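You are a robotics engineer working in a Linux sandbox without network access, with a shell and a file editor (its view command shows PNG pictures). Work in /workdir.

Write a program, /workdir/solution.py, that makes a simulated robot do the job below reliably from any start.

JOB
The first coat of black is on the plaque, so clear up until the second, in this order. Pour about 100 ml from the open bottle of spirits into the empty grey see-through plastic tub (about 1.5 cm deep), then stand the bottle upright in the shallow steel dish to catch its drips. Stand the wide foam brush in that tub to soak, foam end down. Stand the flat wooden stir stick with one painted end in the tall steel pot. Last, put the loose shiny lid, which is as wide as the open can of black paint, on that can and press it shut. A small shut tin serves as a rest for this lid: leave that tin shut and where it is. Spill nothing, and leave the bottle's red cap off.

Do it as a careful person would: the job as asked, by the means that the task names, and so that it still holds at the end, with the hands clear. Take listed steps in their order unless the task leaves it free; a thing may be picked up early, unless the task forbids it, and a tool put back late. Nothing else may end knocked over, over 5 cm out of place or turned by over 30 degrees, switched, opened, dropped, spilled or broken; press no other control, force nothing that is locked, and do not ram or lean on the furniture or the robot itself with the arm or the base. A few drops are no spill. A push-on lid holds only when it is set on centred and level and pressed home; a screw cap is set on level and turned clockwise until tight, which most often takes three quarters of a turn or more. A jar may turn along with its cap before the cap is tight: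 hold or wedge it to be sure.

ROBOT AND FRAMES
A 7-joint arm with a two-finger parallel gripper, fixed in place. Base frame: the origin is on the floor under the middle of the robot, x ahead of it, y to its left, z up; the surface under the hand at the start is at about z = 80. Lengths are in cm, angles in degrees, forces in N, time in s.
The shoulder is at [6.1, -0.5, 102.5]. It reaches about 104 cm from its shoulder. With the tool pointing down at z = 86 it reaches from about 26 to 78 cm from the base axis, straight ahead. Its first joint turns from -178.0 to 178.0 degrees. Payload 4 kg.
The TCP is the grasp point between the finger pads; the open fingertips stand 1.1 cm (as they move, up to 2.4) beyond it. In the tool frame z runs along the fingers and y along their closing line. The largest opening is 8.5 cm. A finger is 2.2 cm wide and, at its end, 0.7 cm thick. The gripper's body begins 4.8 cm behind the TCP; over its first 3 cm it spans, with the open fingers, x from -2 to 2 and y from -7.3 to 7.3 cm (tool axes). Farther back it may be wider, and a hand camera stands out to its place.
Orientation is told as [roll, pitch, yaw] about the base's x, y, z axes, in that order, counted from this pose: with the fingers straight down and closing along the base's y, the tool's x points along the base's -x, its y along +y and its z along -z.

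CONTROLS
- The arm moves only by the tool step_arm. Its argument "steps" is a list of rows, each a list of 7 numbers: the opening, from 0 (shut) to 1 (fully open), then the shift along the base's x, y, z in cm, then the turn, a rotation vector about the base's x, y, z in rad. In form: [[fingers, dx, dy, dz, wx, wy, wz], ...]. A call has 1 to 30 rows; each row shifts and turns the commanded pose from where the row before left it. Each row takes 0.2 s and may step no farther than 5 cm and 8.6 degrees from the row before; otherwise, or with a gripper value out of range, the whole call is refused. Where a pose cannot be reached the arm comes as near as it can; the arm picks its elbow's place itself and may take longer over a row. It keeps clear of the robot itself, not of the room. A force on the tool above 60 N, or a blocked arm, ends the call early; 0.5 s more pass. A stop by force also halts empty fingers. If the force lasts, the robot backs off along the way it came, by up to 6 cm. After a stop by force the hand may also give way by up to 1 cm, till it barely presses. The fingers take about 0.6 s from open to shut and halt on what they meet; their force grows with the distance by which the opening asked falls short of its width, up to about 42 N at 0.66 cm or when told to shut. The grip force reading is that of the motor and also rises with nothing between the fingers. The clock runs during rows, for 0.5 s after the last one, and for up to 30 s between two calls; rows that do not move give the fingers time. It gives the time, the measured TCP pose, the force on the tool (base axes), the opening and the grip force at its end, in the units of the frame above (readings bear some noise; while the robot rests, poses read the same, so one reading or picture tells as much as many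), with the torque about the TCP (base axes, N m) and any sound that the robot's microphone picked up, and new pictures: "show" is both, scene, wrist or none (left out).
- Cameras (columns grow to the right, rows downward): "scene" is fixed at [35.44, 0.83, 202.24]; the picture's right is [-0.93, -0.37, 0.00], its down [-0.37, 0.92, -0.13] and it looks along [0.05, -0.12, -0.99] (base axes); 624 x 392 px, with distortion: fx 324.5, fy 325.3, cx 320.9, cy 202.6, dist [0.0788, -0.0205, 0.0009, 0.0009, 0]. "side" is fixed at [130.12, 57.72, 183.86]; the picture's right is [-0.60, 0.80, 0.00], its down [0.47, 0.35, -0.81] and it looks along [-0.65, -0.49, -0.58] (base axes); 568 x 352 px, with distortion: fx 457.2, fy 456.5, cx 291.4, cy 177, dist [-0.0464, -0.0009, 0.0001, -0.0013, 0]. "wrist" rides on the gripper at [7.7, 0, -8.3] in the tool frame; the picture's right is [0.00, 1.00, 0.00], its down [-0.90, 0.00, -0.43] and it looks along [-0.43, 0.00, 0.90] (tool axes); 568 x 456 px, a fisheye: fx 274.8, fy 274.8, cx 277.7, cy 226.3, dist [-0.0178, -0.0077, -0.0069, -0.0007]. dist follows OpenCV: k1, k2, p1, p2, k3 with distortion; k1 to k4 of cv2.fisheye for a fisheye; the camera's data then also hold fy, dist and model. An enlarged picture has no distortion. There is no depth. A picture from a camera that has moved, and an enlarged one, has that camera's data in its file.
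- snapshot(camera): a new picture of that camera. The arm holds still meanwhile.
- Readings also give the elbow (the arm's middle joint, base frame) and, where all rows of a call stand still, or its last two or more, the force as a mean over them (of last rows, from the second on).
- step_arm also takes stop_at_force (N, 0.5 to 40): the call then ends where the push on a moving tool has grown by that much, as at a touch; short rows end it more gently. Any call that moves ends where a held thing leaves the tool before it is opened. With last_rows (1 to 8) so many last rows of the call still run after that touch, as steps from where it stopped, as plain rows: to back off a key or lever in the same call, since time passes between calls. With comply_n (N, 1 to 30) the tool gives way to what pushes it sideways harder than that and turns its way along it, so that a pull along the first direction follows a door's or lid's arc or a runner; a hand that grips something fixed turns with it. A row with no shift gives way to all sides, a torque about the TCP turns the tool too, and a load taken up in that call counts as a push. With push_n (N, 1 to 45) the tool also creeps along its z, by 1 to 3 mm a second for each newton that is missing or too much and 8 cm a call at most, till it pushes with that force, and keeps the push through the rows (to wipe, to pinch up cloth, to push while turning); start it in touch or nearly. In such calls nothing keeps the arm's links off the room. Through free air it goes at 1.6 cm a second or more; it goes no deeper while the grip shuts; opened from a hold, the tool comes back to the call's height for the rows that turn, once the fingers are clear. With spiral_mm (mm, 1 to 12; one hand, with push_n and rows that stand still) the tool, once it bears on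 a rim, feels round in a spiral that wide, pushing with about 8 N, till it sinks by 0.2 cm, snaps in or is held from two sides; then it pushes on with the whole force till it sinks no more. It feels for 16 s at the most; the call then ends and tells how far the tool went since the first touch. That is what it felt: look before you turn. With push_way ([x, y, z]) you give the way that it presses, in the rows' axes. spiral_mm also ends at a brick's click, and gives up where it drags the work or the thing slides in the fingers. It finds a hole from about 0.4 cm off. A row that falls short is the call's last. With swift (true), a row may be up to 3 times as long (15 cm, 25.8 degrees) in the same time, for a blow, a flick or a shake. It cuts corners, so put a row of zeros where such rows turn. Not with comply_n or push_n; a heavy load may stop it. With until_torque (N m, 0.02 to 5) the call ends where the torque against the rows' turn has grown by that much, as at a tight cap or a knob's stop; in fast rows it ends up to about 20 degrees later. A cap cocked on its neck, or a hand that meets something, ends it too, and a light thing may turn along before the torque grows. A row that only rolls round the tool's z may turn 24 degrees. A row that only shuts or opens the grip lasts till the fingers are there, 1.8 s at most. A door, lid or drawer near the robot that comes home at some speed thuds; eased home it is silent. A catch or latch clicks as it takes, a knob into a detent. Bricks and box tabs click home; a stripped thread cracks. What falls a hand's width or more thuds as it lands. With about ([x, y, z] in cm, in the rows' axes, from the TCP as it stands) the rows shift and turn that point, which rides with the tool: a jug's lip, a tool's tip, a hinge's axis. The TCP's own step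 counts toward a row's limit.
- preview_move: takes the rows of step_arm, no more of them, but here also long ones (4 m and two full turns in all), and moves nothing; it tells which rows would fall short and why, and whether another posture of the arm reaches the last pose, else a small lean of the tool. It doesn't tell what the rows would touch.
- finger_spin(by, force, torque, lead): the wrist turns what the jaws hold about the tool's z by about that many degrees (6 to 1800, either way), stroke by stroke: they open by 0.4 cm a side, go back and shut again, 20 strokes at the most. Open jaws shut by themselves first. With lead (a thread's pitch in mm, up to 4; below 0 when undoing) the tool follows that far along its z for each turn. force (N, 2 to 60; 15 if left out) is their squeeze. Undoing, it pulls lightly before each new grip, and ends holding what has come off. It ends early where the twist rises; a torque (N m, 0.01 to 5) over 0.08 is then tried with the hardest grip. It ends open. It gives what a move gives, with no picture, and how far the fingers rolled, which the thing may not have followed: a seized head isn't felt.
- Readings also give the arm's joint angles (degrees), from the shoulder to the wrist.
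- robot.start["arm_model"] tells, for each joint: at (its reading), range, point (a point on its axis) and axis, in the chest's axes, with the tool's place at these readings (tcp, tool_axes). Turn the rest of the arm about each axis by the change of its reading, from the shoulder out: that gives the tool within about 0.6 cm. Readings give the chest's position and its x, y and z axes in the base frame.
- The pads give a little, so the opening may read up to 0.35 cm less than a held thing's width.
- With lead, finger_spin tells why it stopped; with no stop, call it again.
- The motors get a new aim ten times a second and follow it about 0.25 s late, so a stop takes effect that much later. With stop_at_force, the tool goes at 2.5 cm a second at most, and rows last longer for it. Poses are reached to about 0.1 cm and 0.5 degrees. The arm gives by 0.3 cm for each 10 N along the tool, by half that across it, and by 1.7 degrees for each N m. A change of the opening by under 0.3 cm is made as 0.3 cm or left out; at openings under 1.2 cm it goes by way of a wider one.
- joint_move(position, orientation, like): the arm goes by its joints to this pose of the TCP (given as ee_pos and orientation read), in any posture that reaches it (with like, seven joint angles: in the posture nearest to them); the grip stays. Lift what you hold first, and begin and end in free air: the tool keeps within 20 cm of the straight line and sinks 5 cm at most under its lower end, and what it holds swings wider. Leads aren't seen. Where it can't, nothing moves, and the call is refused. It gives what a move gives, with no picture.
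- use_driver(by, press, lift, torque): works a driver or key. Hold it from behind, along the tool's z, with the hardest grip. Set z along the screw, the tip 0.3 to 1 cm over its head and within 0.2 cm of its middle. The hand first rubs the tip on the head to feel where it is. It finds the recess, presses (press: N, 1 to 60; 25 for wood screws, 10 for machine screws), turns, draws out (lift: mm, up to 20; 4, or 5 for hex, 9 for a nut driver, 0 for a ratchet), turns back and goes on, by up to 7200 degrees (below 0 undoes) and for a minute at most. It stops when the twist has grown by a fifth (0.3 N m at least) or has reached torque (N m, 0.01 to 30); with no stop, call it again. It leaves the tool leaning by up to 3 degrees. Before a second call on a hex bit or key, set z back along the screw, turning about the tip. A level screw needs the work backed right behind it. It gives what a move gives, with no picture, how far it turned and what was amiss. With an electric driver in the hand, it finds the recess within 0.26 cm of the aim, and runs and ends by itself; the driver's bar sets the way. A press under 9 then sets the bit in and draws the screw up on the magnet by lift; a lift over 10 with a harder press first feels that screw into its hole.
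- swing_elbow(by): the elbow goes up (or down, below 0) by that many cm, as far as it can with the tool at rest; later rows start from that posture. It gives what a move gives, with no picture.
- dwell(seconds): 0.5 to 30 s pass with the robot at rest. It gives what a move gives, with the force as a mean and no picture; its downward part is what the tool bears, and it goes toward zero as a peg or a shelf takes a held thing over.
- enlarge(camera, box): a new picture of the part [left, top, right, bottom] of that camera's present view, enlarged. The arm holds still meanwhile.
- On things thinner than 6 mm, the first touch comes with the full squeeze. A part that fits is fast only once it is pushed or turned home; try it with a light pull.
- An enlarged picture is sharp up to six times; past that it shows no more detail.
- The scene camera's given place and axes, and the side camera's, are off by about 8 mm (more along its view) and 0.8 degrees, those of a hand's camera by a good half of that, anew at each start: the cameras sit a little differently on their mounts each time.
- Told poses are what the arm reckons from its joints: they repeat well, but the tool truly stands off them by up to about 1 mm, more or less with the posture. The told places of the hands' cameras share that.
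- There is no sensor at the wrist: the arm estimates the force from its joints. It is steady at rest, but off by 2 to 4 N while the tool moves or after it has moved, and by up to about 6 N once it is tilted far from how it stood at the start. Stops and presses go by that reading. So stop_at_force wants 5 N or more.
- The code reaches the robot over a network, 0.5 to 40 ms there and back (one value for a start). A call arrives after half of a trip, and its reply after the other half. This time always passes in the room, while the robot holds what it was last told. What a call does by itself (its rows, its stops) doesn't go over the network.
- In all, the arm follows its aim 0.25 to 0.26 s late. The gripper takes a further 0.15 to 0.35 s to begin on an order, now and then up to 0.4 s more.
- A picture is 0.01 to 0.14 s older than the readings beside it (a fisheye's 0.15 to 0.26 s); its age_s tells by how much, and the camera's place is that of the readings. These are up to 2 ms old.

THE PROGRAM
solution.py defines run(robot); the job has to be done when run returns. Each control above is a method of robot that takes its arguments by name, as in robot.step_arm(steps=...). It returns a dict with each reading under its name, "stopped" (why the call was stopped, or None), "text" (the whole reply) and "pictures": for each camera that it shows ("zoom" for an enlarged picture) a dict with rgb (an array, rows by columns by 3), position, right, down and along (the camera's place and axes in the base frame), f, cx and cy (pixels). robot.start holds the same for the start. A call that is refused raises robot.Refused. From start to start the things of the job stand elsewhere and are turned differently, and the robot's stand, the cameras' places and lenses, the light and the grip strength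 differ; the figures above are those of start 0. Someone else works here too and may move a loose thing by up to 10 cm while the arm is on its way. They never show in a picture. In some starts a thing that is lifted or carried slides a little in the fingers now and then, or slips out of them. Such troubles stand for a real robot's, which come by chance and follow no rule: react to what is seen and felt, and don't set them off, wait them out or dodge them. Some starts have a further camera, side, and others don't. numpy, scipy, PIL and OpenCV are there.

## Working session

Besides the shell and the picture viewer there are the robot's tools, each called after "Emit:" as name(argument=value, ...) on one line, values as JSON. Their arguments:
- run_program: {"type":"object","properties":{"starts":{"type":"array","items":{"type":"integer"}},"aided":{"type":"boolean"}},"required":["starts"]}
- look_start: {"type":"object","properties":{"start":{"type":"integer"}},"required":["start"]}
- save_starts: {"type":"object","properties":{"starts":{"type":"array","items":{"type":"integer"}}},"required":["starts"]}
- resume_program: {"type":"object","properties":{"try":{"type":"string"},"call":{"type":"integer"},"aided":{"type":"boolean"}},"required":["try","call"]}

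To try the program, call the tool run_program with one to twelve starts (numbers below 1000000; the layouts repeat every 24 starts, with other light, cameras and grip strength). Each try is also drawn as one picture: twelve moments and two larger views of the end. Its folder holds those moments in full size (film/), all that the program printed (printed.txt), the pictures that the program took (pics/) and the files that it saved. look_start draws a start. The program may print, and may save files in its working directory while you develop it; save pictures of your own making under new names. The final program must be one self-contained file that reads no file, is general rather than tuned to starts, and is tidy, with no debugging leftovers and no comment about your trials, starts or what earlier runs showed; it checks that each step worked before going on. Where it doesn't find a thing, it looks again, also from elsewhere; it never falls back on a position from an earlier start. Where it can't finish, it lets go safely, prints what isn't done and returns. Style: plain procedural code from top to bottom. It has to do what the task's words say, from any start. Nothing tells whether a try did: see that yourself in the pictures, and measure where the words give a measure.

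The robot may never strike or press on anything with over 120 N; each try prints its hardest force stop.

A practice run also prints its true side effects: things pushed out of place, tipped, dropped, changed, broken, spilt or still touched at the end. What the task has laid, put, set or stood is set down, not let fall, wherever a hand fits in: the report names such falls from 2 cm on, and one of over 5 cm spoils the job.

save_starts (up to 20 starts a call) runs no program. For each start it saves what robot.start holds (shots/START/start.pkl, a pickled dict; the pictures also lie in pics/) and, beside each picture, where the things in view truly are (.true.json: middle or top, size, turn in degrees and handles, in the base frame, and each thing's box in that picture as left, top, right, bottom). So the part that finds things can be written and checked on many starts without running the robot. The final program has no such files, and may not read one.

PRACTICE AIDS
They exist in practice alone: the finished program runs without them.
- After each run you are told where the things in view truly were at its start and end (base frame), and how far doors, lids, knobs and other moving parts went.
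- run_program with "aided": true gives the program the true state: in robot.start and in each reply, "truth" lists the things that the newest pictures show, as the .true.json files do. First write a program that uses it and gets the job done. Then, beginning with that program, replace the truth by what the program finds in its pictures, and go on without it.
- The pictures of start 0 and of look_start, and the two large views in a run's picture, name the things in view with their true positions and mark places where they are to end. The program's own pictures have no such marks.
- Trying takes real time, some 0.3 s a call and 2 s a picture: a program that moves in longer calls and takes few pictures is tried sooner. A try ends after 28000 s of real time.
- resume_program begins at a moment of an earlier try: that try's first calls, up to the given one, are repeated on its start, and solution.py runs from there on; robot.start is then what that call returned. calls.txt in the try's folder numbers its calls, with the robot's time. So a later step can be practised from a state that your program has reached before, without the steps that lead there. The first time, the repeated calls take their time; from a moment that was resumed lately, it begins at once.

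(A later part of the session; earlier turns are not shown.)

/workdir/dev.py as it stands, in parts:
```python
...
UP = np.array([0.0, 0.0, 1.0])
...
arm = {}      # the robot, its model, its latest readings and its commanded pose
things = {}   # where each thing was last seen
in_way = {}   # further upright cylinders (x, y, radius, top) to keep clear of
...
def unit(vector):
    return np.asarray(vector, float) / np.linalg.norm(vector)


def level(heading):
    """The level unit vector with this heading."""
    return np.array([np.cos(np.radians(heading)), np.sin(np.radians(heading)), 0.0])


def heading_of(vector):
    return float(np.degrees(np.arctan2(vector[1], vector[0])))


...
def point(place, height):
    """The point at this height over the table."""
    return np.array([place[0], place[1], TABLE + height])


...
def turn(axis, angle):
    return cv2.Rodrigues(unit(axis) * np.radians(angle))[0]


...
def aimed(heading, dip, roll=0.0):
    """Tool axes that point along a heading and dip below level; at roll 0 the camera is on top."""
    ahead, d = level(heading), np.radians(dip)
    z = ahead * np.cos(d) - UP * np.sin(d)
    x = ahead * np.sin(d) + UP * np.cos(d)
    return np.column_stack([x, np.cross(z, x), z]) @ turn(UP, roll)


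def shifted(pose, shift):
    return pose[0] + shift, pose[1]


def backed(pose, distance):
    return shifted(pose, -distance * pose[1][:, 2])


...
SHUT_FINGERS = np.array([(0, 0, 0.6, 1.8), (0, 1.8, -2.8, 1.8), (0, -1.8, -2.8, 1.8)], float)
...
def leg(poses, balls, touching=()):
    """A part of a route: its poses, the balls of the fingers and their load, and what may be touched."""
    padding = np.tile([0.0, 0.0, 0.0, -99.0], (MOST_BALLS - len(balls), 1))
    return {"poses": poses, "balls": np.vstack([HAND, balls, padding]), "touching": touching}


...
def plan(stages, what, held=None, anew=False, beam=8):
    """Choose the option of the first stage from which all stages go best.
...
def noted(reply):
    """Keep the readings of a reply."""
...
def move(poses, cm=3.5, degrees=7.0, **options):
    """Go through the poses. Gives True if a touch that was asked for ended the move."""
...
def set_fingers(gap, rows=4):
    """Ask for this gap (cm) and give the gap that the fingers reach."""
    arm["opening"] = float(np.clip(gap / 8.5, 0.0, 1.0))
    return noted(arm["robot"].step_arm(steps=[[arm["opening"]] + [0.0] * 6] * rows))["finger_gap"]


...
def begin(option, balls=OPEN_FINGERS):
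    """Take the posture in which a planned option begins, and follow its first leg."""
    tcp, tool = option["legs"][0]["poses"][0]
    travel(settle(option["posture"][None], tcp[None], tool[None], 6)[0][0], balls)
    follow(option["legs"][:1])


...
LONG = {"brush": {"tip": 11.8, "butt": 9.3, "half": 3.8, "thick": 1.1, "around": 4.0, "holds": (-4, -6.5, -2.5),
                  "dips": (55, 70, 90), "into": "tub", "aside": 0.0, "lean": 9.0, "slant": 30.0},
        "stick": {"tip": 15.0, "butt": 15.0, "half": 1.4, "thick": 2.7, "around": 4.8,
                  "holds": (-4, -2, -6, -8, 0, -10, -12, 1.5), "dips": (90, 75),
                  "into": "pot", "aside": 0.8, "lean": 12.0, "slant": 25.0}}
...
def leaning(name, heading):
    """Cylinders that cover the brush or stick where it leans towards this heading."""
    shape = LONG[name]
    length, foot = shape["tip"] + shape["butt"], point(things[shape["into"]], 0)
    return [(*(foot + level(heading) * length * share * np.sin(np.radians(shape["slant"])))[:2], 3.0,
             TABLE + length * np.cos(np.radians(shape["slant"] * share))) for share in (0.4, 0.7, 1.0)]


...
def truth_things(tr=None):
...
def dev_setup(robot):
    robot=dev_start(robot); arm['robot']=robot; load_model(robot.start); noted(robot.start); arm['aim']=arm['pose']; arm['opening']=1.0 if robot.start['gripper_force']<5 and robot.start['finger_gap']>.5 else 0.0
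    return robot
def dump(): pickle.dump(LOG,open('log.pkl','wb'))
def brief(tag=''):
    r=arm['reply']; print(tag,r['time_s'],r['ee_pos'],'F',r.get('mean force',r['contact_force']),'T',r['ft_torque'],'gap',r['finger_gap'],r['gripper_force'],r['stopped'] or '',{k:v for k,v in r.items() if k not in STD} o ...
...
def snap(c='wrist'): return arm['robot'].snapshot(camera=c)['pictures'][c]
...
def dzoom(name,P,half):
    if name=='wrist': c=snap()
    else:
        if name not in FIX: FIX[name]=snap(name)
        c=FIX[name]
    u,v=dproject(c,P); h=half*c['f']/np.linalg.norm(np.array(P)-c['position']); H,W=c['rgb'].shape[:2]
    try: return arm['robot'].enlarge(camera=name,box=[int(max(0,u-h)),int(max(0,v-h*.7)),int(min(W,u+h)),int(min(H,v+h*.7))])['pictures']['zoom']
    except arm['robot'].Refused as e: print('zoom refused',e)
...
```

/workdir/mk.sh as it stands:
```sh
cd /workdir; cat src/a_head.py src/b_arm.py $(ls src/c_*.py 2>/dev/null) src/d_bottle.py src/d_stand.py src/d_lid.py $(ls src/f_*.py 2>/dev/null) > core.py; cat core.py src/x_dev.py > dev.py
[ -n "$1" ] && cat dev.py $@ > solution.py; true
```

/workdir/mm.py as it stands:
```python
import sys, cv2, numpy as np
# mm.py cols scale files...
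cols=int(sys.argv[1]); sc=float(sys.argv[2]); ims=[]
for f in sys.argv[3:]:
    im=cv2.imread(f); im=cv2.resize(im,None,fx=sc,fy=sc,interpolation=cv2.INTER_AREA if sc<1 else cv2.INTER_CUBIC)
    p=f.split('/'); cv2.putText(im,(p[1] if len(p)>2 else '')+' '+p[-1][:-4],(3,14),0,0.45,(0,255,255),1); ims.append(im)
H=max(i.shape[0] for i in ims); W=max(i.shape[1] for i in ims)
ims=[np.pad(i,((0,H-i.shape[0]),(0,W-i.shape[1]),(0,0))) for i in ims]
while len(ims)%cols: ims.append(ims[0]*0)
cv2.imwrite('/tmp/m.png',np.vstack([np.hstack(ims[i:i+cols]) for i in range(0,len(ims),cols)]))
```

View /tmp/m.png

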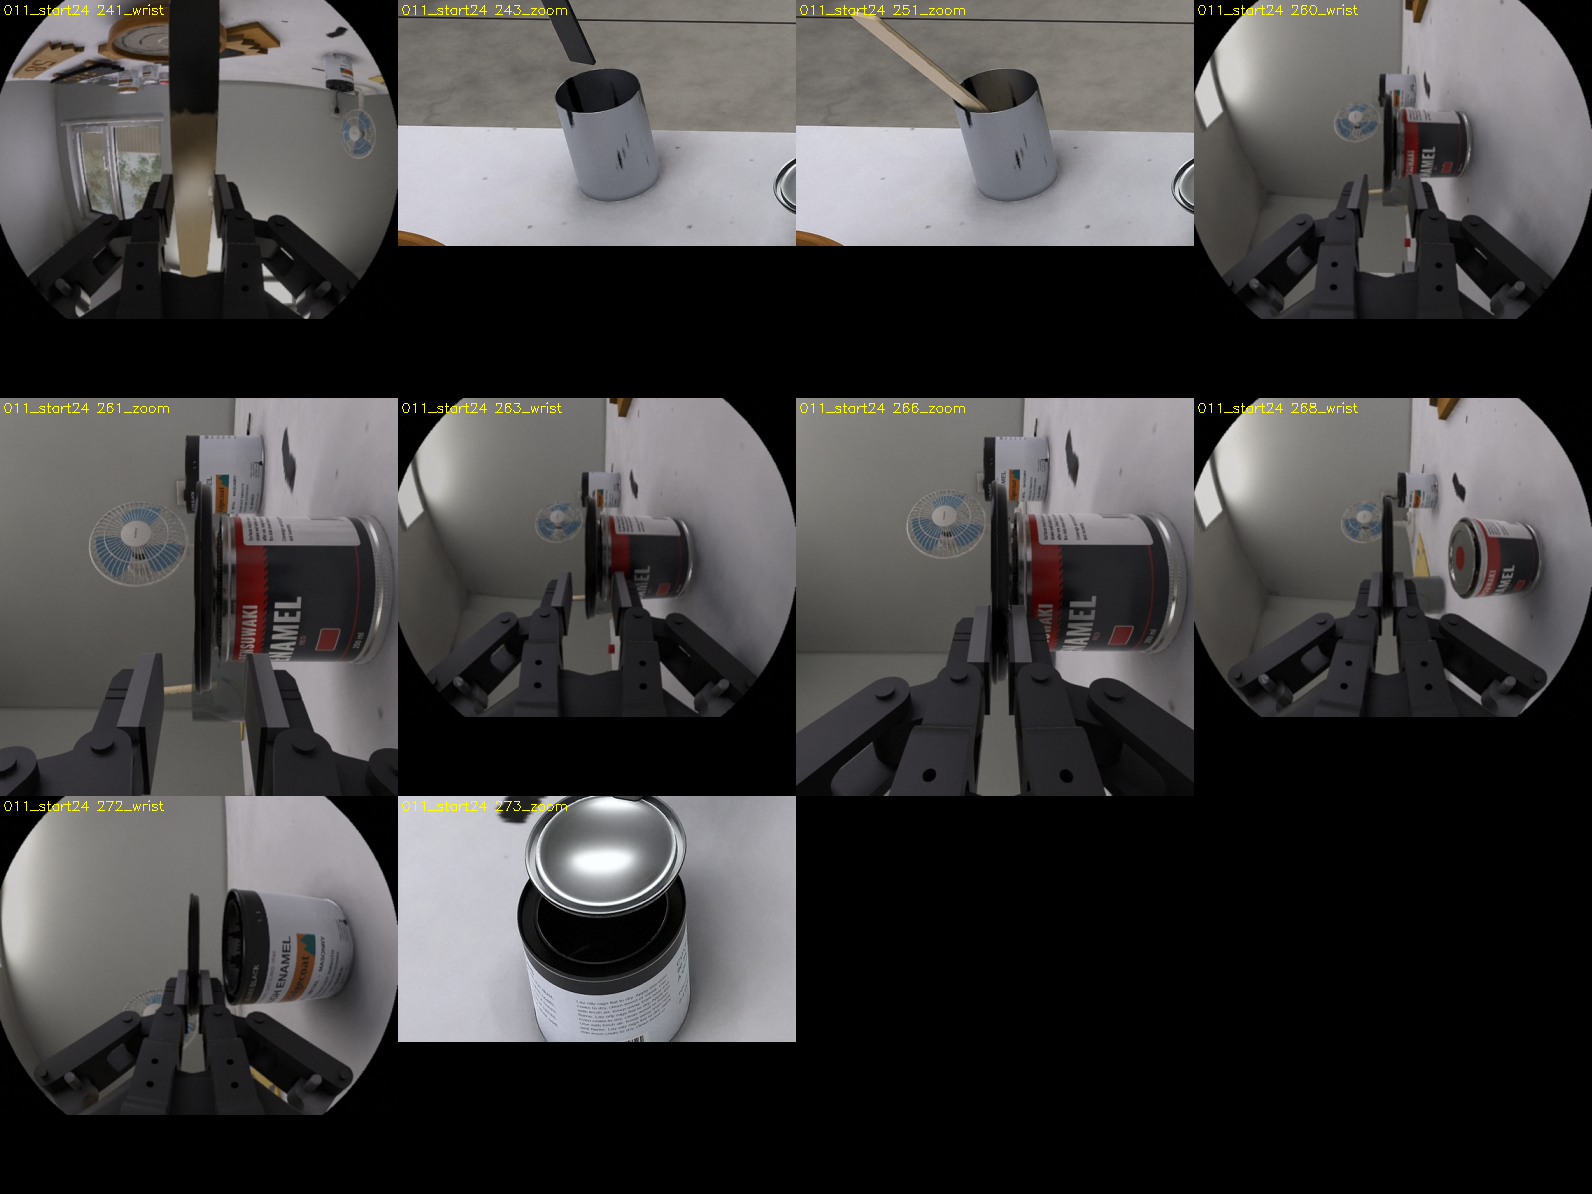

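```bash
cd /workdir
cat > src/e8.py <<'EOF'
def run(robot):
    robot=dev_setup(robot); snap('side'); snap('scene'); truth_things(); L='black enamel can lid'; print(TR['black enamel can'])
    c=point(things['can'],11); z=arm['aim'][1][:,2]; z=unit([z[0],z[1],0]); h=heading_of(z)
    move([shifted(arm['aim'],-2.3*UP)],cm=1)
    move([shifted(arm['aim'],-1.3*UP)],cm=.15,stop_at_force=5); brief('touch'); dzoom('wrist',c,9); print(TR[L])
    move([shifted(arm['aim'],.1*UP)]); z0=arm['aim']
    set_fingers(2.6); dzoom('wrist',c,9); print(TR[L]); brief('open')
    move([backed(arm['aim'],3)],cm=1); set_fingers(0)
    p=(point(things['can'],11.8)-z*(5.25+2.4),arm['aim'][1])
    move([backed(p,3)]); dzoom('wrist',c,9); print(TR[L])
    move([backed(p,.7)],cm=.2); dzoom('wrist',c,9); print(TR[L]); brief('push1')
    move([p],cm=.1); dzoom('wrist',c,9); print(TR[L]); brief('push2'); dzoom('side',c,9)
    move([backed(p,2),shifted(backed(p,2),8*UP)])
    ax=aimed(h,55); tip=point(things['can'],11.6)
    corner=2.4*ax[:,2]-1.1*ax[:,0]
    q=(tip-corner,ax)
    o=plan([lambda s,_:[{'legs':[leg([shifted(q,8*UP)],SHUT_FINGERS),leg([q],SHUT_FINGERS,['can','lid'])]}]],'x',anew=True); begin(o,SHUT_FINGERS); dzoom('wrist',c,9)
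    move([shifted(q,1*UP)]); move([shifted(q,-1*UP)],cm=.15,stop_at_force=5); brief('touch'); print(TR[L])
    for f in (10,18,26,35):
        noted(robot.step_arm(steps=[[0,0,0,0,0,0,0]]*8,push_n=f,push_way=[0,0,-1])); brief(f); print(arm['reply']['text'][:600]); snap(); print(TR[L])
    arm['aim']=arm['pose']; move([shifted(arm['aim'],8*UP)]); dzoom('wrist',c,9); dzoom('side',c,9); print(TR[L])
    dump()
EOF
sh mk.sh src/e8.py
```

```text
(no output)
```

Emit:
resume_program(try="011_start24", call=235, aided=true)

```text
start 24: the program crashed; ended at 342 s after 42 calls; force stops 0; side effects: none; picture: runs/012_start24/film.png
truly, at the start (base frame, cm): spirits bottle middle [59.1, 28.1, 92.1], turned -37.0 degrees; rinsing tub middle [55.2, 4.0, 84.7], turned 128.0 degrees; dish top [30.5, 14.7, 80.4], turned -19.0 degrees; wide foam brush middle [61.3, -28.2, 80.8], turned -114.0 degrees; stir stick middle [46.0, -2.0, 80.2], turned -90.0 degrees; brush pot middle [27.5, -49.2, 85.2], turned -129.0 degrees; black enamel can middle [80.4, -13.8, 85.4], turned -111.0 degrees; black enamel can lid middle [38.0, -25.0, 87.9], turned -90.0 degrees; small enamel tin middle [38.0, -25.0, 83.5], turned -90.0 degrees; wide foam brush head middle [57.9, -35.8, 81.1]
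truly, at the end (base frame, cm): spirits bottle middle [30.6, 14.7, 92.5], turned -66.0 degrees; rinsing tub middle [55.2, 4.0, 84.7], turned 128.0 degrees; dish top [30.5, 14.7, 80.4], turned -19.0 degrees; wide foam brush middle [57.3, 7.7, 90.0], turned -120.0 degrees; stir stick middle [46.2, -1.9, 80.2], turned -92.0 degrees; brush pot middle [27.5, -49.2, 85.2], turned -129.0 degrees; black enamel can middle [80.6, -13.9, 85.4], turned -110.0 degrees; black enamel can lid middle [80.6, -13.9, 90.8], turned -119.0 degrees; paint can key middle [100.0, -10.2, 80.3], turned -90.0 degrees; wide foam brush head middle [54.8, 3.3, 83.4]; dust rag middle [80.2, 23.3, 80.3], its own corners [[65.9, 36.0, 80.3], [67.3, 10.0, 80.4], [93.6, 11.2, 80.3], [92.1, 37.1, 80.4]], 100% lying open; lid middle [38.0, -25.0, 87.3], turned -90.0 degrees
truly, parts that move: turntable tray turns from 0 (shut) to 360 (open) degrees: -0 at the start, -0 to -0 on the way, -0 at the end; desk fan vanes turns from 0 (shut) to 180 (open) degrees: 0 at the start, 0 to 0 on the way, 0 at the end
Traceback (most recent call last):
  File "solution.py", line 662, in run
    arm['aim']=arm['pose']; move([shifted(arm['aim'],8*UP)]); dzoom('wrist',c,9); dzoom('side',c,9); print(TR[L])
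                            ~~~~^^^^^^^^^^^^^^^^^^^^^^^^^^^^
  File "solution.py", line 310, in move
    raise Trouble(f"a move ended early ({reply['stopped'] or 'out of reach'})")
<run_path>.Trouble: a move ended early (out of reach)
```

```bash
cd /workdir; cat runs/012_start24/out.txt | cut -c1-270;  ls runs/012_start24/pics | grep png | tr '\n' ' '
```

```text
{'name': 'black enamel can', 'centre': [80.4, -13.8, 85.4], 'size': [11.1, 11.1, 10.9], 'yaw': -111.0, 'tilt': 0, 'foot_top_z': [80.0, 90.9]}
touch 303.7 [72.21, -12.29, 91.25] F [0.2, 0.3, -1.4] T [-0.05, -0.56, 0.24] gap 0.68 20.6 stopped in row 9: the force on the tool changed by as much as was asked; the commanded pose now lies on the row's line, as far along as the tool got {'stopped in row 9': "the forc
{'name': 'black enamel can lid', 'centre': [78.5, -13.4, 91.3], 'size': [10.5, 10.5, 0.7], 'yaw': -118.0, 'tilt': 0, 'foot_top_z': [90.9, 91.6]}
{'name': 'black enamel can lid', 'centre': [78.5, -13.4, 91.2], 'size': [10.5, 10.5, 0.7], 'yaw': -118.0, 'tilt': 0, 'foot_top_z': [90.9, 91.6]}
open 306.2 [72.2, -12.28, 91.3] F [0.43, 0.48, -2.26] T [-0.04, -0.52, 0.16] gap 2.6 0.0  
{'name': 'black enamel can lid', 'centre': [78.5, -13.4, 91.2], 'size': [10.5, 10.5, 0.7], 'yaw': -118.0, 'tilt': 0, 'foot_top_z': [90.9, 91.6]}
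{'name': 'black enamel can lid', 'centre': [79.7, -13.7, 91.2], 'size': [10.5, 10.5, 0.7], 'yaw': -119.0, 'tilt': 5, 'foot_top_z': [90.2, 92.1]}
push1 313.1 [72.28, -12.25, 91.78] F [-0.5, 2.0, -2.7] T [-0.29, -0.49, -0.17] gap 0.0 16.0  
{'name': 'black enamel can lid', 'centre': [80.4, -13.8, 90.9], 'size': [10.5, 10.5, 0.7], 'yaw': -119.0, 'tilt': 0, 'foot_top_z': [90.5, 91.2]}
push2 315.3 [72.95, -12.46, 91.77] F [-0.5, 1.6, -1.7] T [-0.12, -0.29, -0.09] gap 0.0 16.4  
touch 332.4 [79.96, -13.72, 93.82] F [1.1, 0.1, 0.4] T [0.0, 0.1, 0.08] gap 0.0 11.2 stopped in row 14: the force on the tool changed by as much as was asked; the commanded pose now lies on the row's line, as far along as the tool got {'stopped in row 14': "the force on
{'name': 'black enamel can lid', 'centre': [80.4, -13.8, 90.9], 'size': [10.5, 10.5, 0.7], 'yaw': -119.0, 'tilt': 0, 'foot_top_z': [90.5, 91.2]}
10 334.6 [80.04, -13.71, 93.76] F [-1.53, 0.81, 8.0] T [0.11, 0.09, 0.07] gap 0.0 11.1  
time_s: 334.6
ee_pos: [80.04, -13.71, 93.76]
orientation: [-0.1, 35.8, 169.6]
contact_force: [-2.0, 1.0, 10.2]
mean force: [-1.53, 0.81, 8.0]
ft_torque: [0.11, 0.09, 0.07]
finger_gap: 0.0
gripper_force: 11.1
joint angles: [-10.8, 43.7, -0.2, 72.8, -0.3, 27.6, 0.6]
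elbow: [34.5, -6.0, 132.9]
joints allow a turn about the tool's z of: [220.0, -220.0]
chest position: [-0.04, 0.0, 102.47]
chest axes: [[1.0, 0.0, 0.0004], [0.0, 1.0, -0.0001], [-0.0004, 0.0001, 1.0]]
{'name': 'black enamel can lid', 'centre': [80.5, -13.8, 90.9], 'size': [10.5, 10.5, 0.7], 'yaw': -119.0, 'tilt': 0, 'foot_top_z': [90.5, 91.2]}
18 336.8 [79.98, -13.69, 93.63] F [-5.29, 1.28, 15.86] T [0.14, 0.18, 0.09] gap 0.0 10.9  {'heard': 'snap'}
time_s: 336.8
ee_pos: [79.98, -13.69, 93.63]
orientation: [-0.1, 36.2, 169.6]
contact_force: [-6.0, 1.3, 18.0]
mean force: [-5.29, 1.28, 15.86]
ft_torque: [0.14, 0.18, 0.09]
finger_gap: 0.0
gripper_force: 10.9
joint angles: [-10.8, 43.7, -0.2, 73.5, -0.3, 26.6, 0.6]
elbow: [34.41, -6.0, 132.91]
joints allow a turn about the tool's z of: [220.0, -220.0]
chest position: [-0.05, -0.01, 102.49]
chest axes: [[1.0, 0.0, 0.0007], [0.0, 1.0, -0.0001], [-0.0007, 0.0001, 1.0]]
heard: snap
{'name': 'black enamel can lid', 'centre': [80.4, -13.8, 90.8], 'size': [10.5, 10.5, 0.7], 'yaw': -119.0, 'tilt': 0, 'foot_top_z': [90.4, 91.1]}
26 338.9 [80.04, -13.69, 93.63] F [-8.94, 1.85, 24.11] T [0.15, 0.22, 0.1] gap 0.0 10.8  
time_s: 338.9
ee_pos: [80.04, -13.69, 93.63]
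orientation: [-0.1, 36.7, 169.6]
contact_force: [-9.3, 1.9, 25.7]
mean force: [-8.94, 1.85, 24.11]
ft_torque: [0.15, 0.22, 0.1]
finger_gap: 0.0
gripper_force: 10.8
joint angles: [-10.8, 43.7, -0.2, 73.8, -0.3, 25.9, 0.6]
elbow: [34.41, -6.0, 132.91]
joints allow a turn about the tool's z of: [220.0, -220.0]
chest position: [-0.08, -0.0, 102.49]
chest axes: [[1.0, 0.0, 0.001], [0.0, 1.0, -0.0002], [-0.001, 0.0002, 1.0]]
{'name': 'black enamel can lid', 'centre': [80.5, -13.8, 90.8], 'size': [10.5, 10.5, 0.7], 'yaw': -119.0, 'tilt': 0, 'foot_top_z': [90.4, 91.1]}
35 341.1 [80.19, -13.72, 93.6] F [-12.09, 2.49, 32.73] T [0.18, 0.18, 0.1] gap 0.0 11.7  
time_s: 341.1
ee_pos: [80.19, -13.72, 93.6]
orientation: [-0.1, 37.4, 169.6]
contact_force: [-12.7, 2.5, 34.8]
mean force: [-12.09, 2.49, 32.73]
ft_torque: [0.18, 0.18, 0.1]
finger_gap: 0.0
gripper_force: 11.7
joint angles: [-10.9, 43.7, -0.3, 74.4, -0.4, 24.6, 0.6]
elbow: [34.41, -6.0, 132.91]
joints allow a turn about the tool's z of: [220.0, -220.0]
chest position: [-0.12, 0.02, 102.48]
chest axes: [[1.0, 0.0, 0.0013], [0.0, 1.0, -0.0002], [-0.0013, 0.0002, 1.0]]
{'name': 'black enamel can lid', 'centre': [80.7, -13.9, 90.8], 'size': [10.5, 10.5, 0.7], 'yaw': -119.0, 'tilt': 0, 'foot_top_z': [90.4, 91.1]}
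274_zoom.png 275_side.png 276_scene.png 279_wrist.png 280_zoom.png 283_wrist.png 284_zoom.png 288_wrist.png 289_zoom.png 291_wrist.png 292_zoom.png 294_wrist.png 295_zoom.png 296_side.png 297_zoom.png 305_wrist.png 306_zoom.png 311_wrist.png 313_wrist.png 315_wrist.png 317_wrist.png 
```

```bash
cd /workdir && diff runs/011_start24/calls.txt runs/012_start24/calls.txt | head -30; sed -n 190,215p runs/012_start24/calls.txt | tr '\n' ';'; python3 mm.py 4 0.7 runs/012_start24/pics/{274_zoom,276_scene,280_zoom,284_zoom,289_zoom,292_zoom,295_zoom,297_zoom,306_zoom,311_wrist,317_wrist}.png
```

```text
202,235c202,277
< 202 250.3 s joint_move
< 203 253.2 s joint_move
< 204 254.4 s joint_move
< 205 255.4 s step_arm
< 206 255.4 s snapshot
< 207 255.4 s snapshot
< 208 255.5 s enlarge
< 209 257.6 s step_arm
< 210 259.6 s step_arm
< 211 259.6 s enlarge
< 212 261.3 s step_arm
< 213 262.6 s step_arm
< 214 264.8 s step_arm
< 215 264.8 s enlarge
< 216 267.4 s step_arm
< 217 270.6 s joint_move
< 218 274.0 s joint_move
< 219 277.6 s joint_move
< 220 280.9 s joint_move
< 221 283.0 s joint_move
< 222 284.3 s step_arm
< 223 284.4 s snapshot
< 224 284.4 s enlarge
< 225 285.9 s step_arm
< 226 286.0 s snapshot
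< 227 287.9 s step_arm
< 228 288.0 s snapshot
< 229 288.0 s enlarge
< 230 289.9 s step_arm
190 235.6 s step_arm;191 235.6 s snapshot;192 235.7 s snapshot;193 237.4 s step_arm;194 238.6 s joint_move;195 239.7 s step_arm;196 241.0 s step_arm;197 243.1 s step_arm;198 243.8 s step_arm;199 245.6 s step_arm;200 247.3 s step_arm;201 247.3 s snapshot;202 248.0 s joint_move;203 253.0 s joint_move;204 254.3 s joint_move;205 256.0 s step_arm;206 256.0 s snapshot;207 256.1 s snapshot;208 256.1 s enlarge;209 258.8 s step_arm;210 261.5 s step_arm;211 261.6 s enlarge;212 263.3 s step_arm;213 264.6 s step_arm;214 266.8 s step_arm;215 266.8 s enlarge;
```

View /tmp/m.png

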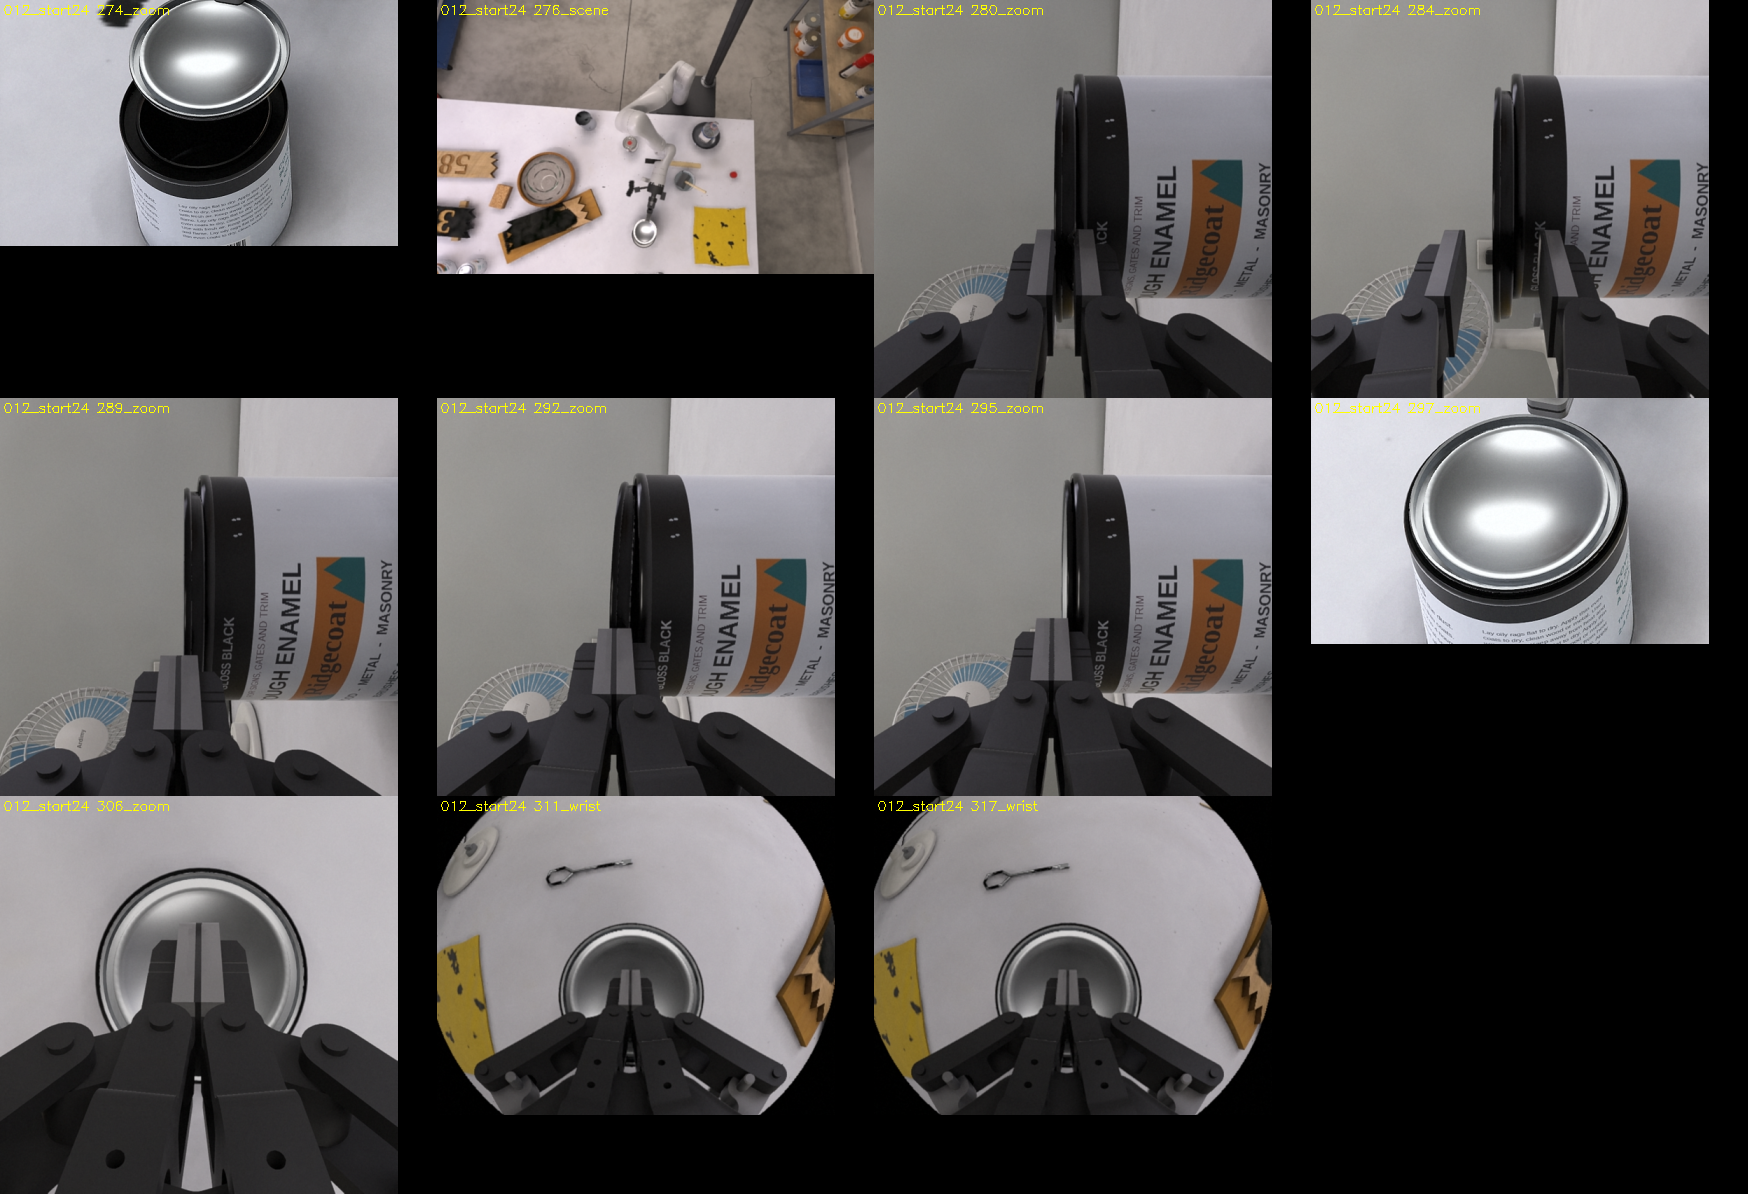

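```bash
cd /workdir
cat > src/e9.py <<'EOF'
def run(robot):
    robot=dev_setup(robot); snap('scene'); truth_things()
    in_way['brush']=leaning('brush',60)
    name='stick'; sh=LONG[name]; full='stir stick'
    for ask in (2.4,0,2.4,0,2.4,0):
        truth_things()
        o=plan([partial(long_grips,name)],'x',anew=True); set_fingers(3.8); move([shifted(o['hold'],.6*UP)],cm=2.5)
        move([shifted(o['hold'],-.7*UP)],cm=.2,stop_at_force=5); brief('touch')
        move([shifted(arm['aim'],(.1)*UP)]); print('ask',ask,set_fingers(ask)); brief('grip'); z0=arm['aim']
        try:
            up=shifted(z0,14*UP); move([up],cm=2.5); brief('up')
            sw=(up[0]+[0,-6,4],turn(z0[1][:,1],-25)@z0[1])
            move([sw,up,sw,up],cm=2.5); brief('swung')
            move([z0],cm=2.5)
        except Trouble as e:
            brief('LOST')
        set_fingers(3.8); move([shifted(z0,6*UP)]); snap(); print(TR[full])
    dump()
EOF
sh mk.sh src/e9.py
```

```text
(no output)
```

Emit:
resume_program(try="008_start24", call=190, aided=true)

```text
start 24: the program ran to its end; ended at 327 s after 64 calls; force stops 0; side effects: none; picture: runs/013_start24/film.png
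truly, at the start (base frame, cm): spirits bottle middle [59.1, 28.1, 92.1], turned -37.0 degrees; rinsing tub middle [55.2, 4.0, 84.7], turned 128.0 degrees; dish top [30.5, 14.7, 80.4], turned -19.0 degrees; wide foam brush middle [61.3, -28.2, 80.8], turned -114.0 degrees; stir stick middle [46.0, -2.0, 80.2], turned -90.0 degrees; brush pot middle [27.5, -49.2, 85.2], turned -129.0 degrees; black enamel can middle [80.4, -13.8, 85.4], turned -111.0 degrees; black enamel can lid middle [38.0, -25.0, 87.9], turned -90.0 degrees; small enamel tin middle [38.0, -25.0, 83.5], turned -90.0 degrees; wide foam brush head middle [57.9, -35.8, 81.1]
truly, at the end (base frame, cm): spirits bottle middle [30.6, 14.7, 92.5], turned -66.0 degrees; rinsing tub middle [55.2, 4.0, 84.7], turned 128.0 degrees; dish top [30.5, 14.7, 80.4], turned -19.0 degrees; wide foam brush middle [57.3, 7.7, 90.0], turned -120.0 degrees; stir stick middle [46.2, -12.6, 80.2], turned -85.0 degrees; brush pot middle [27.5, -49.2, 85.2], turned -129.0 degrees; black enamel can middle [80.4, -13.8, 85.4], turned -111.0 degrees; wide foam brush head middle [54.8, 3.3, 83.4]; black enamel can lid middle [38.0, -25.0, 87.9], turned -90.0 degrees; small enamel tin middle [38.0, -25.0, 83.5], turned -90.0 degrees; steel parts dish middle [30.5, 14.7, 82.0], turned -19.0 degrees; lid middle [50.0, 30.0, 81.1], turned -90.0 degrees
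```

```bash
cd /workdir; cat runs/013_start24/out.txt | cut -c1-130
```

```text
touch 240.6 [45.99, -3.44, 82.28] F [-1.1, 1.0, 1.6] T [-0.05, -0.1, 0.22] gap 3.8 0.0 stopped in row 6: the force on the tool cha
ask 2.4 2.68
grip 243.0 [45.99, -3.51, 82.39] F [-0.15, 1.03, 0.05] T [-0.04, 0.01, -0.04] gap 2.68 8.5  
up 244.8 [45.99, -3.56, 96.43] F [-0.7, 1.1, -0.9] T [-0.08, -0.09, -0.05] gap 2.68 8.2  
LOST 245.8 [46.12, -7.63, 99.17] F [-0.4, 0.7, -0.1] T [-0.05, -0.02, -0.04] gap 2.28 0.1 stopped in row 3: the held thing left th
{'name': 'stir stick', 'centre': [47.1, -4.4, 80.2], 'size': [30.0, 2.7, 0.4], 'yaw': -90.0, 'tilt': 0, 'foot_top_z': [80.0, 80.4]
touch 253.4 [47.09, -5.89, 82.29] F [-0.6, 0.7, 0.3] T [0.07, 0.04, 0.21] gap 3.76 0.0 stopped in row 7: the force on the tool cha
ask 0 2.68
grip 256.1 [47.09, -5.88, 82.41] F [-0.68, 0.28, -0.73] T [0.11, -0.02, 0.14] gap 2.68 21.0  
up 257.9 [47.06, -5.89, 96.39] F [-0.4, 0.5, -0.9] T [0.07, -0.05, -0.08] gap 2.68 20.7  
LOST 259.4 [47.07, -10.6, 99.34] F [-0.7, 1.2, -0.2] T [0.01, 0.01, 0.03] gap 0.0 17.0 stopped in row 6: the held thing left the t
{'name': 'stir stick', 'centre': [47.6, -8.9, 80.2], 'size': [30.0, 2.7, 0.4], 'yaw': -86.0, 'tilt': 180, 'foot_top_z': [80.0, 80.
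touch 267.1 [47.45, -6.85, 82.28] F [-1.1, 0.3, 1.4] T [0.19, -0.13, 0.06] gap 3.8 0.1 stopped in row 7: the force on the tool cha
ask 2.4 2.72
grip 269.6 [47.45, -6.85, 82.38] F [-0.55, 0.81, -0.12] T [0.07, 0.02, 0.03] gap 2.72 8.4  
up 271.3 [47.4, -6.82, 96.41] F [0.0, 0.8, -1.5] T [0.1, 0.09, -0.13] gap 2.72 8.3  
LOST 272.8 [47.44, -11.79, 99.56] F [0.1, 0.9, 0.5] T [-0.14, 0.03, 0.07] gap 2.28 0.0 stopped in row 5: the held thing left the t
{'name': 'stir stick', 'centre': [46.3, -12.6, 80.2], 'size': [30.0, 2.7, 0.4], 'yaw': -84.0, 'tilt': 180, 'foot_top_z': [80.0, 80
touch 280.5 [45.93, -8.63, 82.29] F [-0.6, 0.4, 1.2] T [0.12, 0.04, 0.09] gap 3.76 0.1 stopped in row 7: the force on the tool cha
ask 0 2.72
grip 283.0 [45.93, -8.61, 82.41] F [-0.66, 0.42, 0.13] T [0.15, -0.04, 0.06] gap 2.72 20.7  
up 284.7 [45.87, -8.61, 96.41] F [-0.1, 0.8, -1.3] T [0.19, 0.06, 0.05] gap 2.72 20.6  
swung 288.4 [45.92, -8.66, 96.4] F [-0.2, 1.5, -0.2] T [-0.13, -0.04, 0.14] gap 2.72 20.9  
{'name': 'stir stick', 'centre': [46.2, -12.5, 80.2], 'size': [30.0, 2.7, 0.4], 'yaw': -85.0, 'tilt': 180, 'foot_top_z': [80.0, 80
touch 297.2 [45.82, -8.49, 82.28] F [-0.6, 0.9, 1.6] T [-0.05, 0.0, 0.18] gap 3.8 0.0 stopped in row 6: the force on the tool chan
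ask 2.4 2.72
grip 299.9 [45.82, -8.51, 82.39] F [-0.51, 0.76, 0.27] T [0.03, 0.05, 0.07] gap 2.72 7.6  
up 301.6 [45.83, -8.47, 96.39] F [-1.8, 0.3, -1.2] T [0.18, -0.22, -0.05] gap 2.72 8.0  
swung 305.4 [45.82, -8.52, 96.36] F [-0.4, -1.0, -0.4] T [0.23, -0.09, 0.13] gap 2.72 8.0  
{'name': 'stir stick', 'centre': [46.2, -12.5, 80.2], 'size': [30.0, 2.7, 0.4], 'yaw': -85.0, 'tilt': 180, 'foot_top_z': [80.0, 80
touch 314.2 [45.83, -8.49, 82.27] F [-1.4, 0.8, 2.0] T [0.01, -0.07, 0.17] gap 3.88 0.6 stopped in row 7: the force on the tool ch
ask 0 2.68
grip 316.6 [45.83, -8.49, 82.39] F [-1.3, 1.5, 0.53] T [-0.09, -0.08, 0.04] gap 2.68 20.7  
up 318.5 [45.81, -8.49, 96.41] F [-0.7, 0.6, -0.4] T [0.0, -0.01, -0.04] gap 2.68 21.0  
swung 322.4 [45.81, -8.52, 96.35] F [-0.2, -0.1, 0.4] T [0.21, -0.1, 0.05] gap 2.68 20.9  
{'name': 'stir stick', 'centre': [46.2, -12.6, 80.2], 'size': [30.0, 2.7, 0.4], 'yaw': -85.0, 'tilt': 180, 'foot_top_z': [80.0, 80
```

```bash
cd /workdir && cat > src/e9.py <<'EOF'
def run(robot):
    robot=dev_setup(robot); snap('scene'); truth_things()
    name='stick'; sh=LONG[name]; full='stir stick'
    for where in (-4,-4,-4,1.5,1.5,1.5,0):
        truth_things(); ask=2.3
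        pl=things['stick']; hold=(point(pl['middle'],2.47)+level(pl['heading'])*where,aimed(pl['heading'],90))
        set_fingers(3.8); move([shifted(hold,4*UP),shifted(hold,.4*UP)],cm=2.5)
        move([shifted(hold,-.7*UP)],cm=.2,stop_at_force=5)
        move([shifted(arm['aim'],(.1)*UP)]); print('where',where,set_fingers(ask)); brief('grip'); z0=arm['aim']
        try:
            up=shifted(z0,14*UP); move([up],cm=2.5); brief('up')
            sw=(up[0]+[0,-6,4],turn(z0[1][:,1],-25)@z0[1])
            move([sw,up,sw,up],cm=2.5); brief('swung')
            move([z0],cm=2.5)
        except Trouble as e:
            brief('LOST')
        set_fingers(3.8); move([shifted(z0,6*UP)]); snap(); print(TR[full])
    dump()
EOF
sh mk.sh src/e9.py
```

```text
(no output)
```

Emit:
resume_program(try="008_start24", call=190, aided=true)

```text
start 24: the program crashed; ended at 239 s after 3 calls; force stops 1, the hardest at 72 N; side effects: rinse jar is still touched; picture: runs/014_start24/film.png
truly, at the start (base frame, cm): spirits bottle middle [59.1, 28.1, 92.1], turned -37.0 degrees; rinsing tub middle [55.2, 4.0, 84.7], turned 128.0 degrees; dish top [30.5, 14.7, 80.4], turned -19.0 degrees; wide foam brush middle [61.3, -28.2, 80.8], turned -114.0 degrees; stir stick middle [46.0, -2.0, 80.2], turned -90.0 degrees; brush pot middle [27.5, -49.2, 85.2], turned -129.0 degrees; black enamel can middle [80.4, -13.8, 85.4], turned -111.0 degrees; black enamel can lid middle [38.0, -25.0, 87.9], turned -90.0 degrees; small enamel tin middle [38.0, -25.0, 83.5], turned -90.0 degrees; wide foam brush head middle [57.9, -35.8, 81.1]
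truly, at the end (base frame, cm): spirits bottle middle [30.6, 14.7, 92.5], turned -66.0 degrees; rinsing tub middle [55.8, 4.7, 84.7], turned 127.0 degrees; dish top [30.5, 14.7, 80.4], turned -19.0 degrees; wide foam brush middle [57.9, 8.4, 90.0], turned -120.0 degrees; stir stick middle [46.0, -2.0, 80.2], turned -90.0 degrees; brush pot middle [27.5, -49.2, 85.2], turned -129.0 degrees; black enamel can middle [80.4, -13.8, 85.4], turned -111.0 degrees; wide foam brush head middle [55.4, 3.9, 83.3]; steel parts dish middle [30.5, 14.7, 82.0], turned -19.0 degrees; black enamel can lid middle [38.0, -25.0, 87.9], turned -90.0 degrees; small enamel tin middle [38.0, -25.0, 83.5], turned -90.0 degrees; lid middle [50.0, 30.0, 81.1], turned -90.0 degrees; dust rag middle [80.2, 23.3, 80.3], its own corners [[65.9, 36.0, 80.3], [67.3, 10.0, 80.4], [93.6, 11.2, 80.3], [92.1, 37.1, 80.4]], 100% lying open
Traceback (most recent call last):
  File "solution.py", line 648, in run
    set_fingers(3.8); move([shifted(hold,4*UP),shifted(hold,.4*UP)],cm=2.5)
                      ~~~~^^^^^^^^^^^^^^^^^^^^^^^^^^^^^^^^^^^^^^^^^^^^^^^^^
  File "solution.py", line 310, in move
    raise Trouble(f"a move ended early ({reply['stopped'] or 'out of reach'})")
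<run_path>.Trouble: a move ended early (stopped in row 6: the force on the tool passed its limit at 72 N (the readings are from after the stop); the commanded pose is now the measured one)
```

```bash
cd /workdir; cat runs/014_start24/out.txt | cut -c1-130
```

```text
(no output)
```

```bash
cd /workdir && sed -i 's/(-4,-4,-4,1.5,1.5,1.5,0)/(5,5,5,1.5,1.5,1.5,1.5)/' src/e9.py && sh mk.sh src/e9.py
```

```text
(no output)
```

Emit:
resume_program(try="008_start24", call=190, aided=true)

```text
start 24: the program ran to its end; ended at 345 s after 75 calls; force stops 0; side effects: none; picture: runs/015_start24/film.png
truly, at the start (base frame, cm): spirits bottle middle [59.1, 28.1, 92.1], turned -37.0 degrees; rinsing tub middle [55.2, 4.0, 84.7], turned 128.0 degrees; dish top [30.5, 14.7, 80.4], turned -19.0 degrees; wide foam brush middle [61.3, -28.2, 80.8], turned -114.0 degrees; stir stick middle [46.0, -2.0, 80.2], turned -90.0 degrees; brush pot middle [27.5, -49.2, 85.2], turned -129.0 degrees; black enamel can middle [80.4, -13.8, 85.4], turned -111.0 degrees; black enamel can lid middle [38.0, -25.0, 87.9], turned -90.0 degrees; small enamel tin middle [38.0, -25.0, 83.5], turned -90.0 degrees; wide foam brush head middle [57.9, -35.8, 81.1]
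truly, at the end (base frame, cm): spirits bottle middle [30.6, 14.7, 92.5], turned -66.0 degrees; rinsing tub middle [55.2, 4.0, 84.7], turned 128.0 degrees; dish top [30.5, 14.7, 80.4], turned -19.0 degrees; wide foam brush middle [57.3, 7.7, 90.0], turned -120.0 degrees; stir stick middle [49.7, -6.1, 80.2], turned -84.0 degrees; brush pot middle [27.5, -49.2, 85.2], turned -129.0 degrees; black enamel can middle [80.4, -13.8, 85.4], turned -111.0 degrees; wide foam brush head middle [54.8, 3.3, 83.4]; black enamel can lid middle [38.0, -25.0, 87.9], turned -90.0 degrees; small enamel tin middle [38.0, -25.0, 83.5], turned -90.0 degrees; steel parts dish middle [30.5, 14.7, 82.0], turned -19.0 degrees; lid middle [50.0, 30.0, 81.1], turned -90.0 degrees; dust rag middle [80.2, 23.3, 80.3], its own corners [[65.9, 36.0, 80.3], [67.3, 10.0, 80.4], [93.6, 11.2, 80.3], [92.1, 37.1, 80.4]], 100% lying open
```

```bash
cd /workdir; cat runs/015_start24/out.txt | cut -c1-130
```

```text
where 5 2.68
grip 243.1 [46.02, -6.99, 82.4] F [-0.48, 0.64, 0.36] T [0.03, -0.02, 0.06] gap 2.68 12.5  
up 244.9 [46.04, -6.98, 96.36] F [-0.8, 1.3, -1.1] T [-0.14, -0.07, -0.02] gap 2.68 11.6  
swung 248.7 [46.02, -7.01, 96.42] F [-0.5, -0.1, -0.6] T [0.15, 0.0, -0.07] gap 2.68 11.8  
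{'name': 'stir stick', 'centre': [46.0, -2.0, 80.2], 'size': [30.0, 2.7, 0.4], 'yaw': -90.0, 'tilt': 0, 'foot_top_z': [80.0, 80.4]
where 5 2.72
grip 260.0 [46.05, -6.94, 82.4] F [-0.97, 0.48, 0.08] T [-0.03, -0.16, 0.11] gap 2.72 12.9  
up 261.7 [45.98, -6.93, 96.38] F [-0.7, 1.1, -0.9] T [0.03, -0.03, 0.01] gap 2.68 11.9  
swung 265.6 [46.06, -6.99, 96.34] F [0.0, -0.2, -0.1] T [0.09, -0.08, 0.06] gap 2.68 12.0  
{'name': 'stir stick', 'centre': [46.0, -2.0, 80.2], 'size': [30.0, 2.7, 0.4], 'yaw': -90.0, 'tilt': 0, 'foot_top_z': [80.0, 80.4]
where 5 2.68
grip 276.6 [45.98, -7.04, 82.38] F [-1.16, 0.34, 1.47] T [0.22, -0.02, 0.11] gap 2.68 12.2  
LOST 277.6 [45.97, -7.02, 90.65] F [-0.1, 0.8, -0.6] T [-0.02, 0.09, -0.18] gap 2.32 0.0 stopped in row 4: the held thing left the
{'name': 'stir stick', 'centre': [45.8, -2.2, 80.2], 'size': [30.0, 2.7, 0.4], 'yaw': -90.0, 'tilt': 0, 'foot_top_z': [80.0, 80.4]
where 1.5 2.72
grip 286.7 [45.82, -3.66, 82.38] F [0.24, 1.32, 0.03] T [-0.07, 0.06, 0.02] gap 2.72 11.9  
up 288.5 [45.75, -3.66, 96.42] F [-0.1, 2.0, -1.0] T [-0.21, -0.01, 0.06] gap 2.72 11.7  
swung 292.2 [45.75, -3.76, 96.43] F [-0.3, -0.6, -1.1] T [0.33, -0.06, 0.11] gap 2.72 11.8  
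{'name': 'stir stick', 'centre': [45.8, -2.3, 80.2], 'size': [30.0, 2.7, 0.4], 'yaw': -90.0, 'tilt': 0, 'foot_top_z': [80.0, 80.4]
where 1.5 2.68
grip 303.3 [45.83, -3.85, 82.4] F [-0.19, 0.03, -1.03] T [0.1, 0.09, 0.09] gap 2.68 12.0  
up 305.0 [45.77, -3.82, 96.34] F [0.2, 0.5, -0.2] T [0.05, 0.07, -0.05] gap 2.68 12.1  
swung 308.8 [45.81, -3.86, 96.33] F [-0.8, 0.2, 0.3] T [0.11, -0.05, 0.07] gap 2.68 12.1  
{'name': 'stir stick', 'centre': [45.8, -2.3, 80.2], 'size': [30.0, 2.7, 0.4], 'yaw': -90.0, 'tilt': 0, 'foot_top_z': [80.0, 80.4]
where 1.5 2.68
grip 320.3 [45.82, -3.82, 82.38] F [-0.94, 0.96, 0.08] T [-0.06, -0.07, -0.02] gap 2.68 11.9  
up 322.0 [45.82, -3.81, 96.41] F [0.2, 0.6, -0.4] T [0.01, 0.17, -0.08] gap 2.68 12.2  
swung 325.8 [45.84, -3.83, 96.33] F [-0.8, 0.1, -0.8] T [0.17, -0.16, 0.06] gap 2.68 12.5  
{'name': 'stir stick', 'centre': [45.8, -2.3, 80.2], 'size': [30.0, 2.7, 0.4], 'yaw': -90.0, 'tilt': 0, 'foot_top_z': [80.0, 80.4]
where 1.5 2.68
grip 337.4 [45.82, -3.76, 82.39] F [-0.73, -0.12, -0.22] T [0.11, -0.08, 0.05] gap 2.68 11.9  
up 339.2 [45.78, -3.77, 96.38] F [-1.0, 0.0, -1.0] T [0.14, -0.03, -0.05] gap 2.68 12.2  
LOST 342.5 [45.82, -6.71, 98.3] F [-1.4, -0.1, 0.0] T [0.16, -0.15, -0.01] gap 2.04 0.1 stopped in row 15: the held thing left the
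{'name': 'stir stick', 'centre': [49.7, -6.1, 80.2], 'size': [30.0, 2.7, 0.4], 'yaw': -84.0, 'tilt': 180, 'foot_top_z': [80.0, 80.
```

```bash
cd /workdir && cat > src/e9.py <<'EOF'
def run(robot):
    robot=dev_setup(robot); truth_things()
    name='stick'; sh=LONG[name]; full='stir stick'
    things.setdefault('lid',np.array([38,-25.]))
    for k in range(3):
        truth_things(); ask=2.3
        o=plan([partial(long_grips,name)],'x',anew=True); set_fingers(3.8); begin(o); hold=o['hold']
        move([shifted(hold,.4*UP)],cm=2.5)
        move([shifted(hold,-.7*UP)],cm=.2,stop_at_force=5)
        move([shifted(arm['aim'],(.1)*UP)]); print('where',set_fingers(ask)); brief('grip'); z0=arm['aim']
        try:
            up=shifted(z0,12*UP); move([up],cm=2.5); brief('up')
            sw=(up[0]+[0,0,6],turn(z0[1][:,1],-12)@z0[1])
            move([sw,up]*10,cm=2.5); brief('swung')
            move([z0],cm=2.5)
        except Trouble as e:
            brief('LOST')
        set_fingers(3.8); move([shifted(z0,10*UP)]); snap(); print(TR[full])
    dump()
EOF
sh mk.sh src/e9.py
```

```text
(no output)
```

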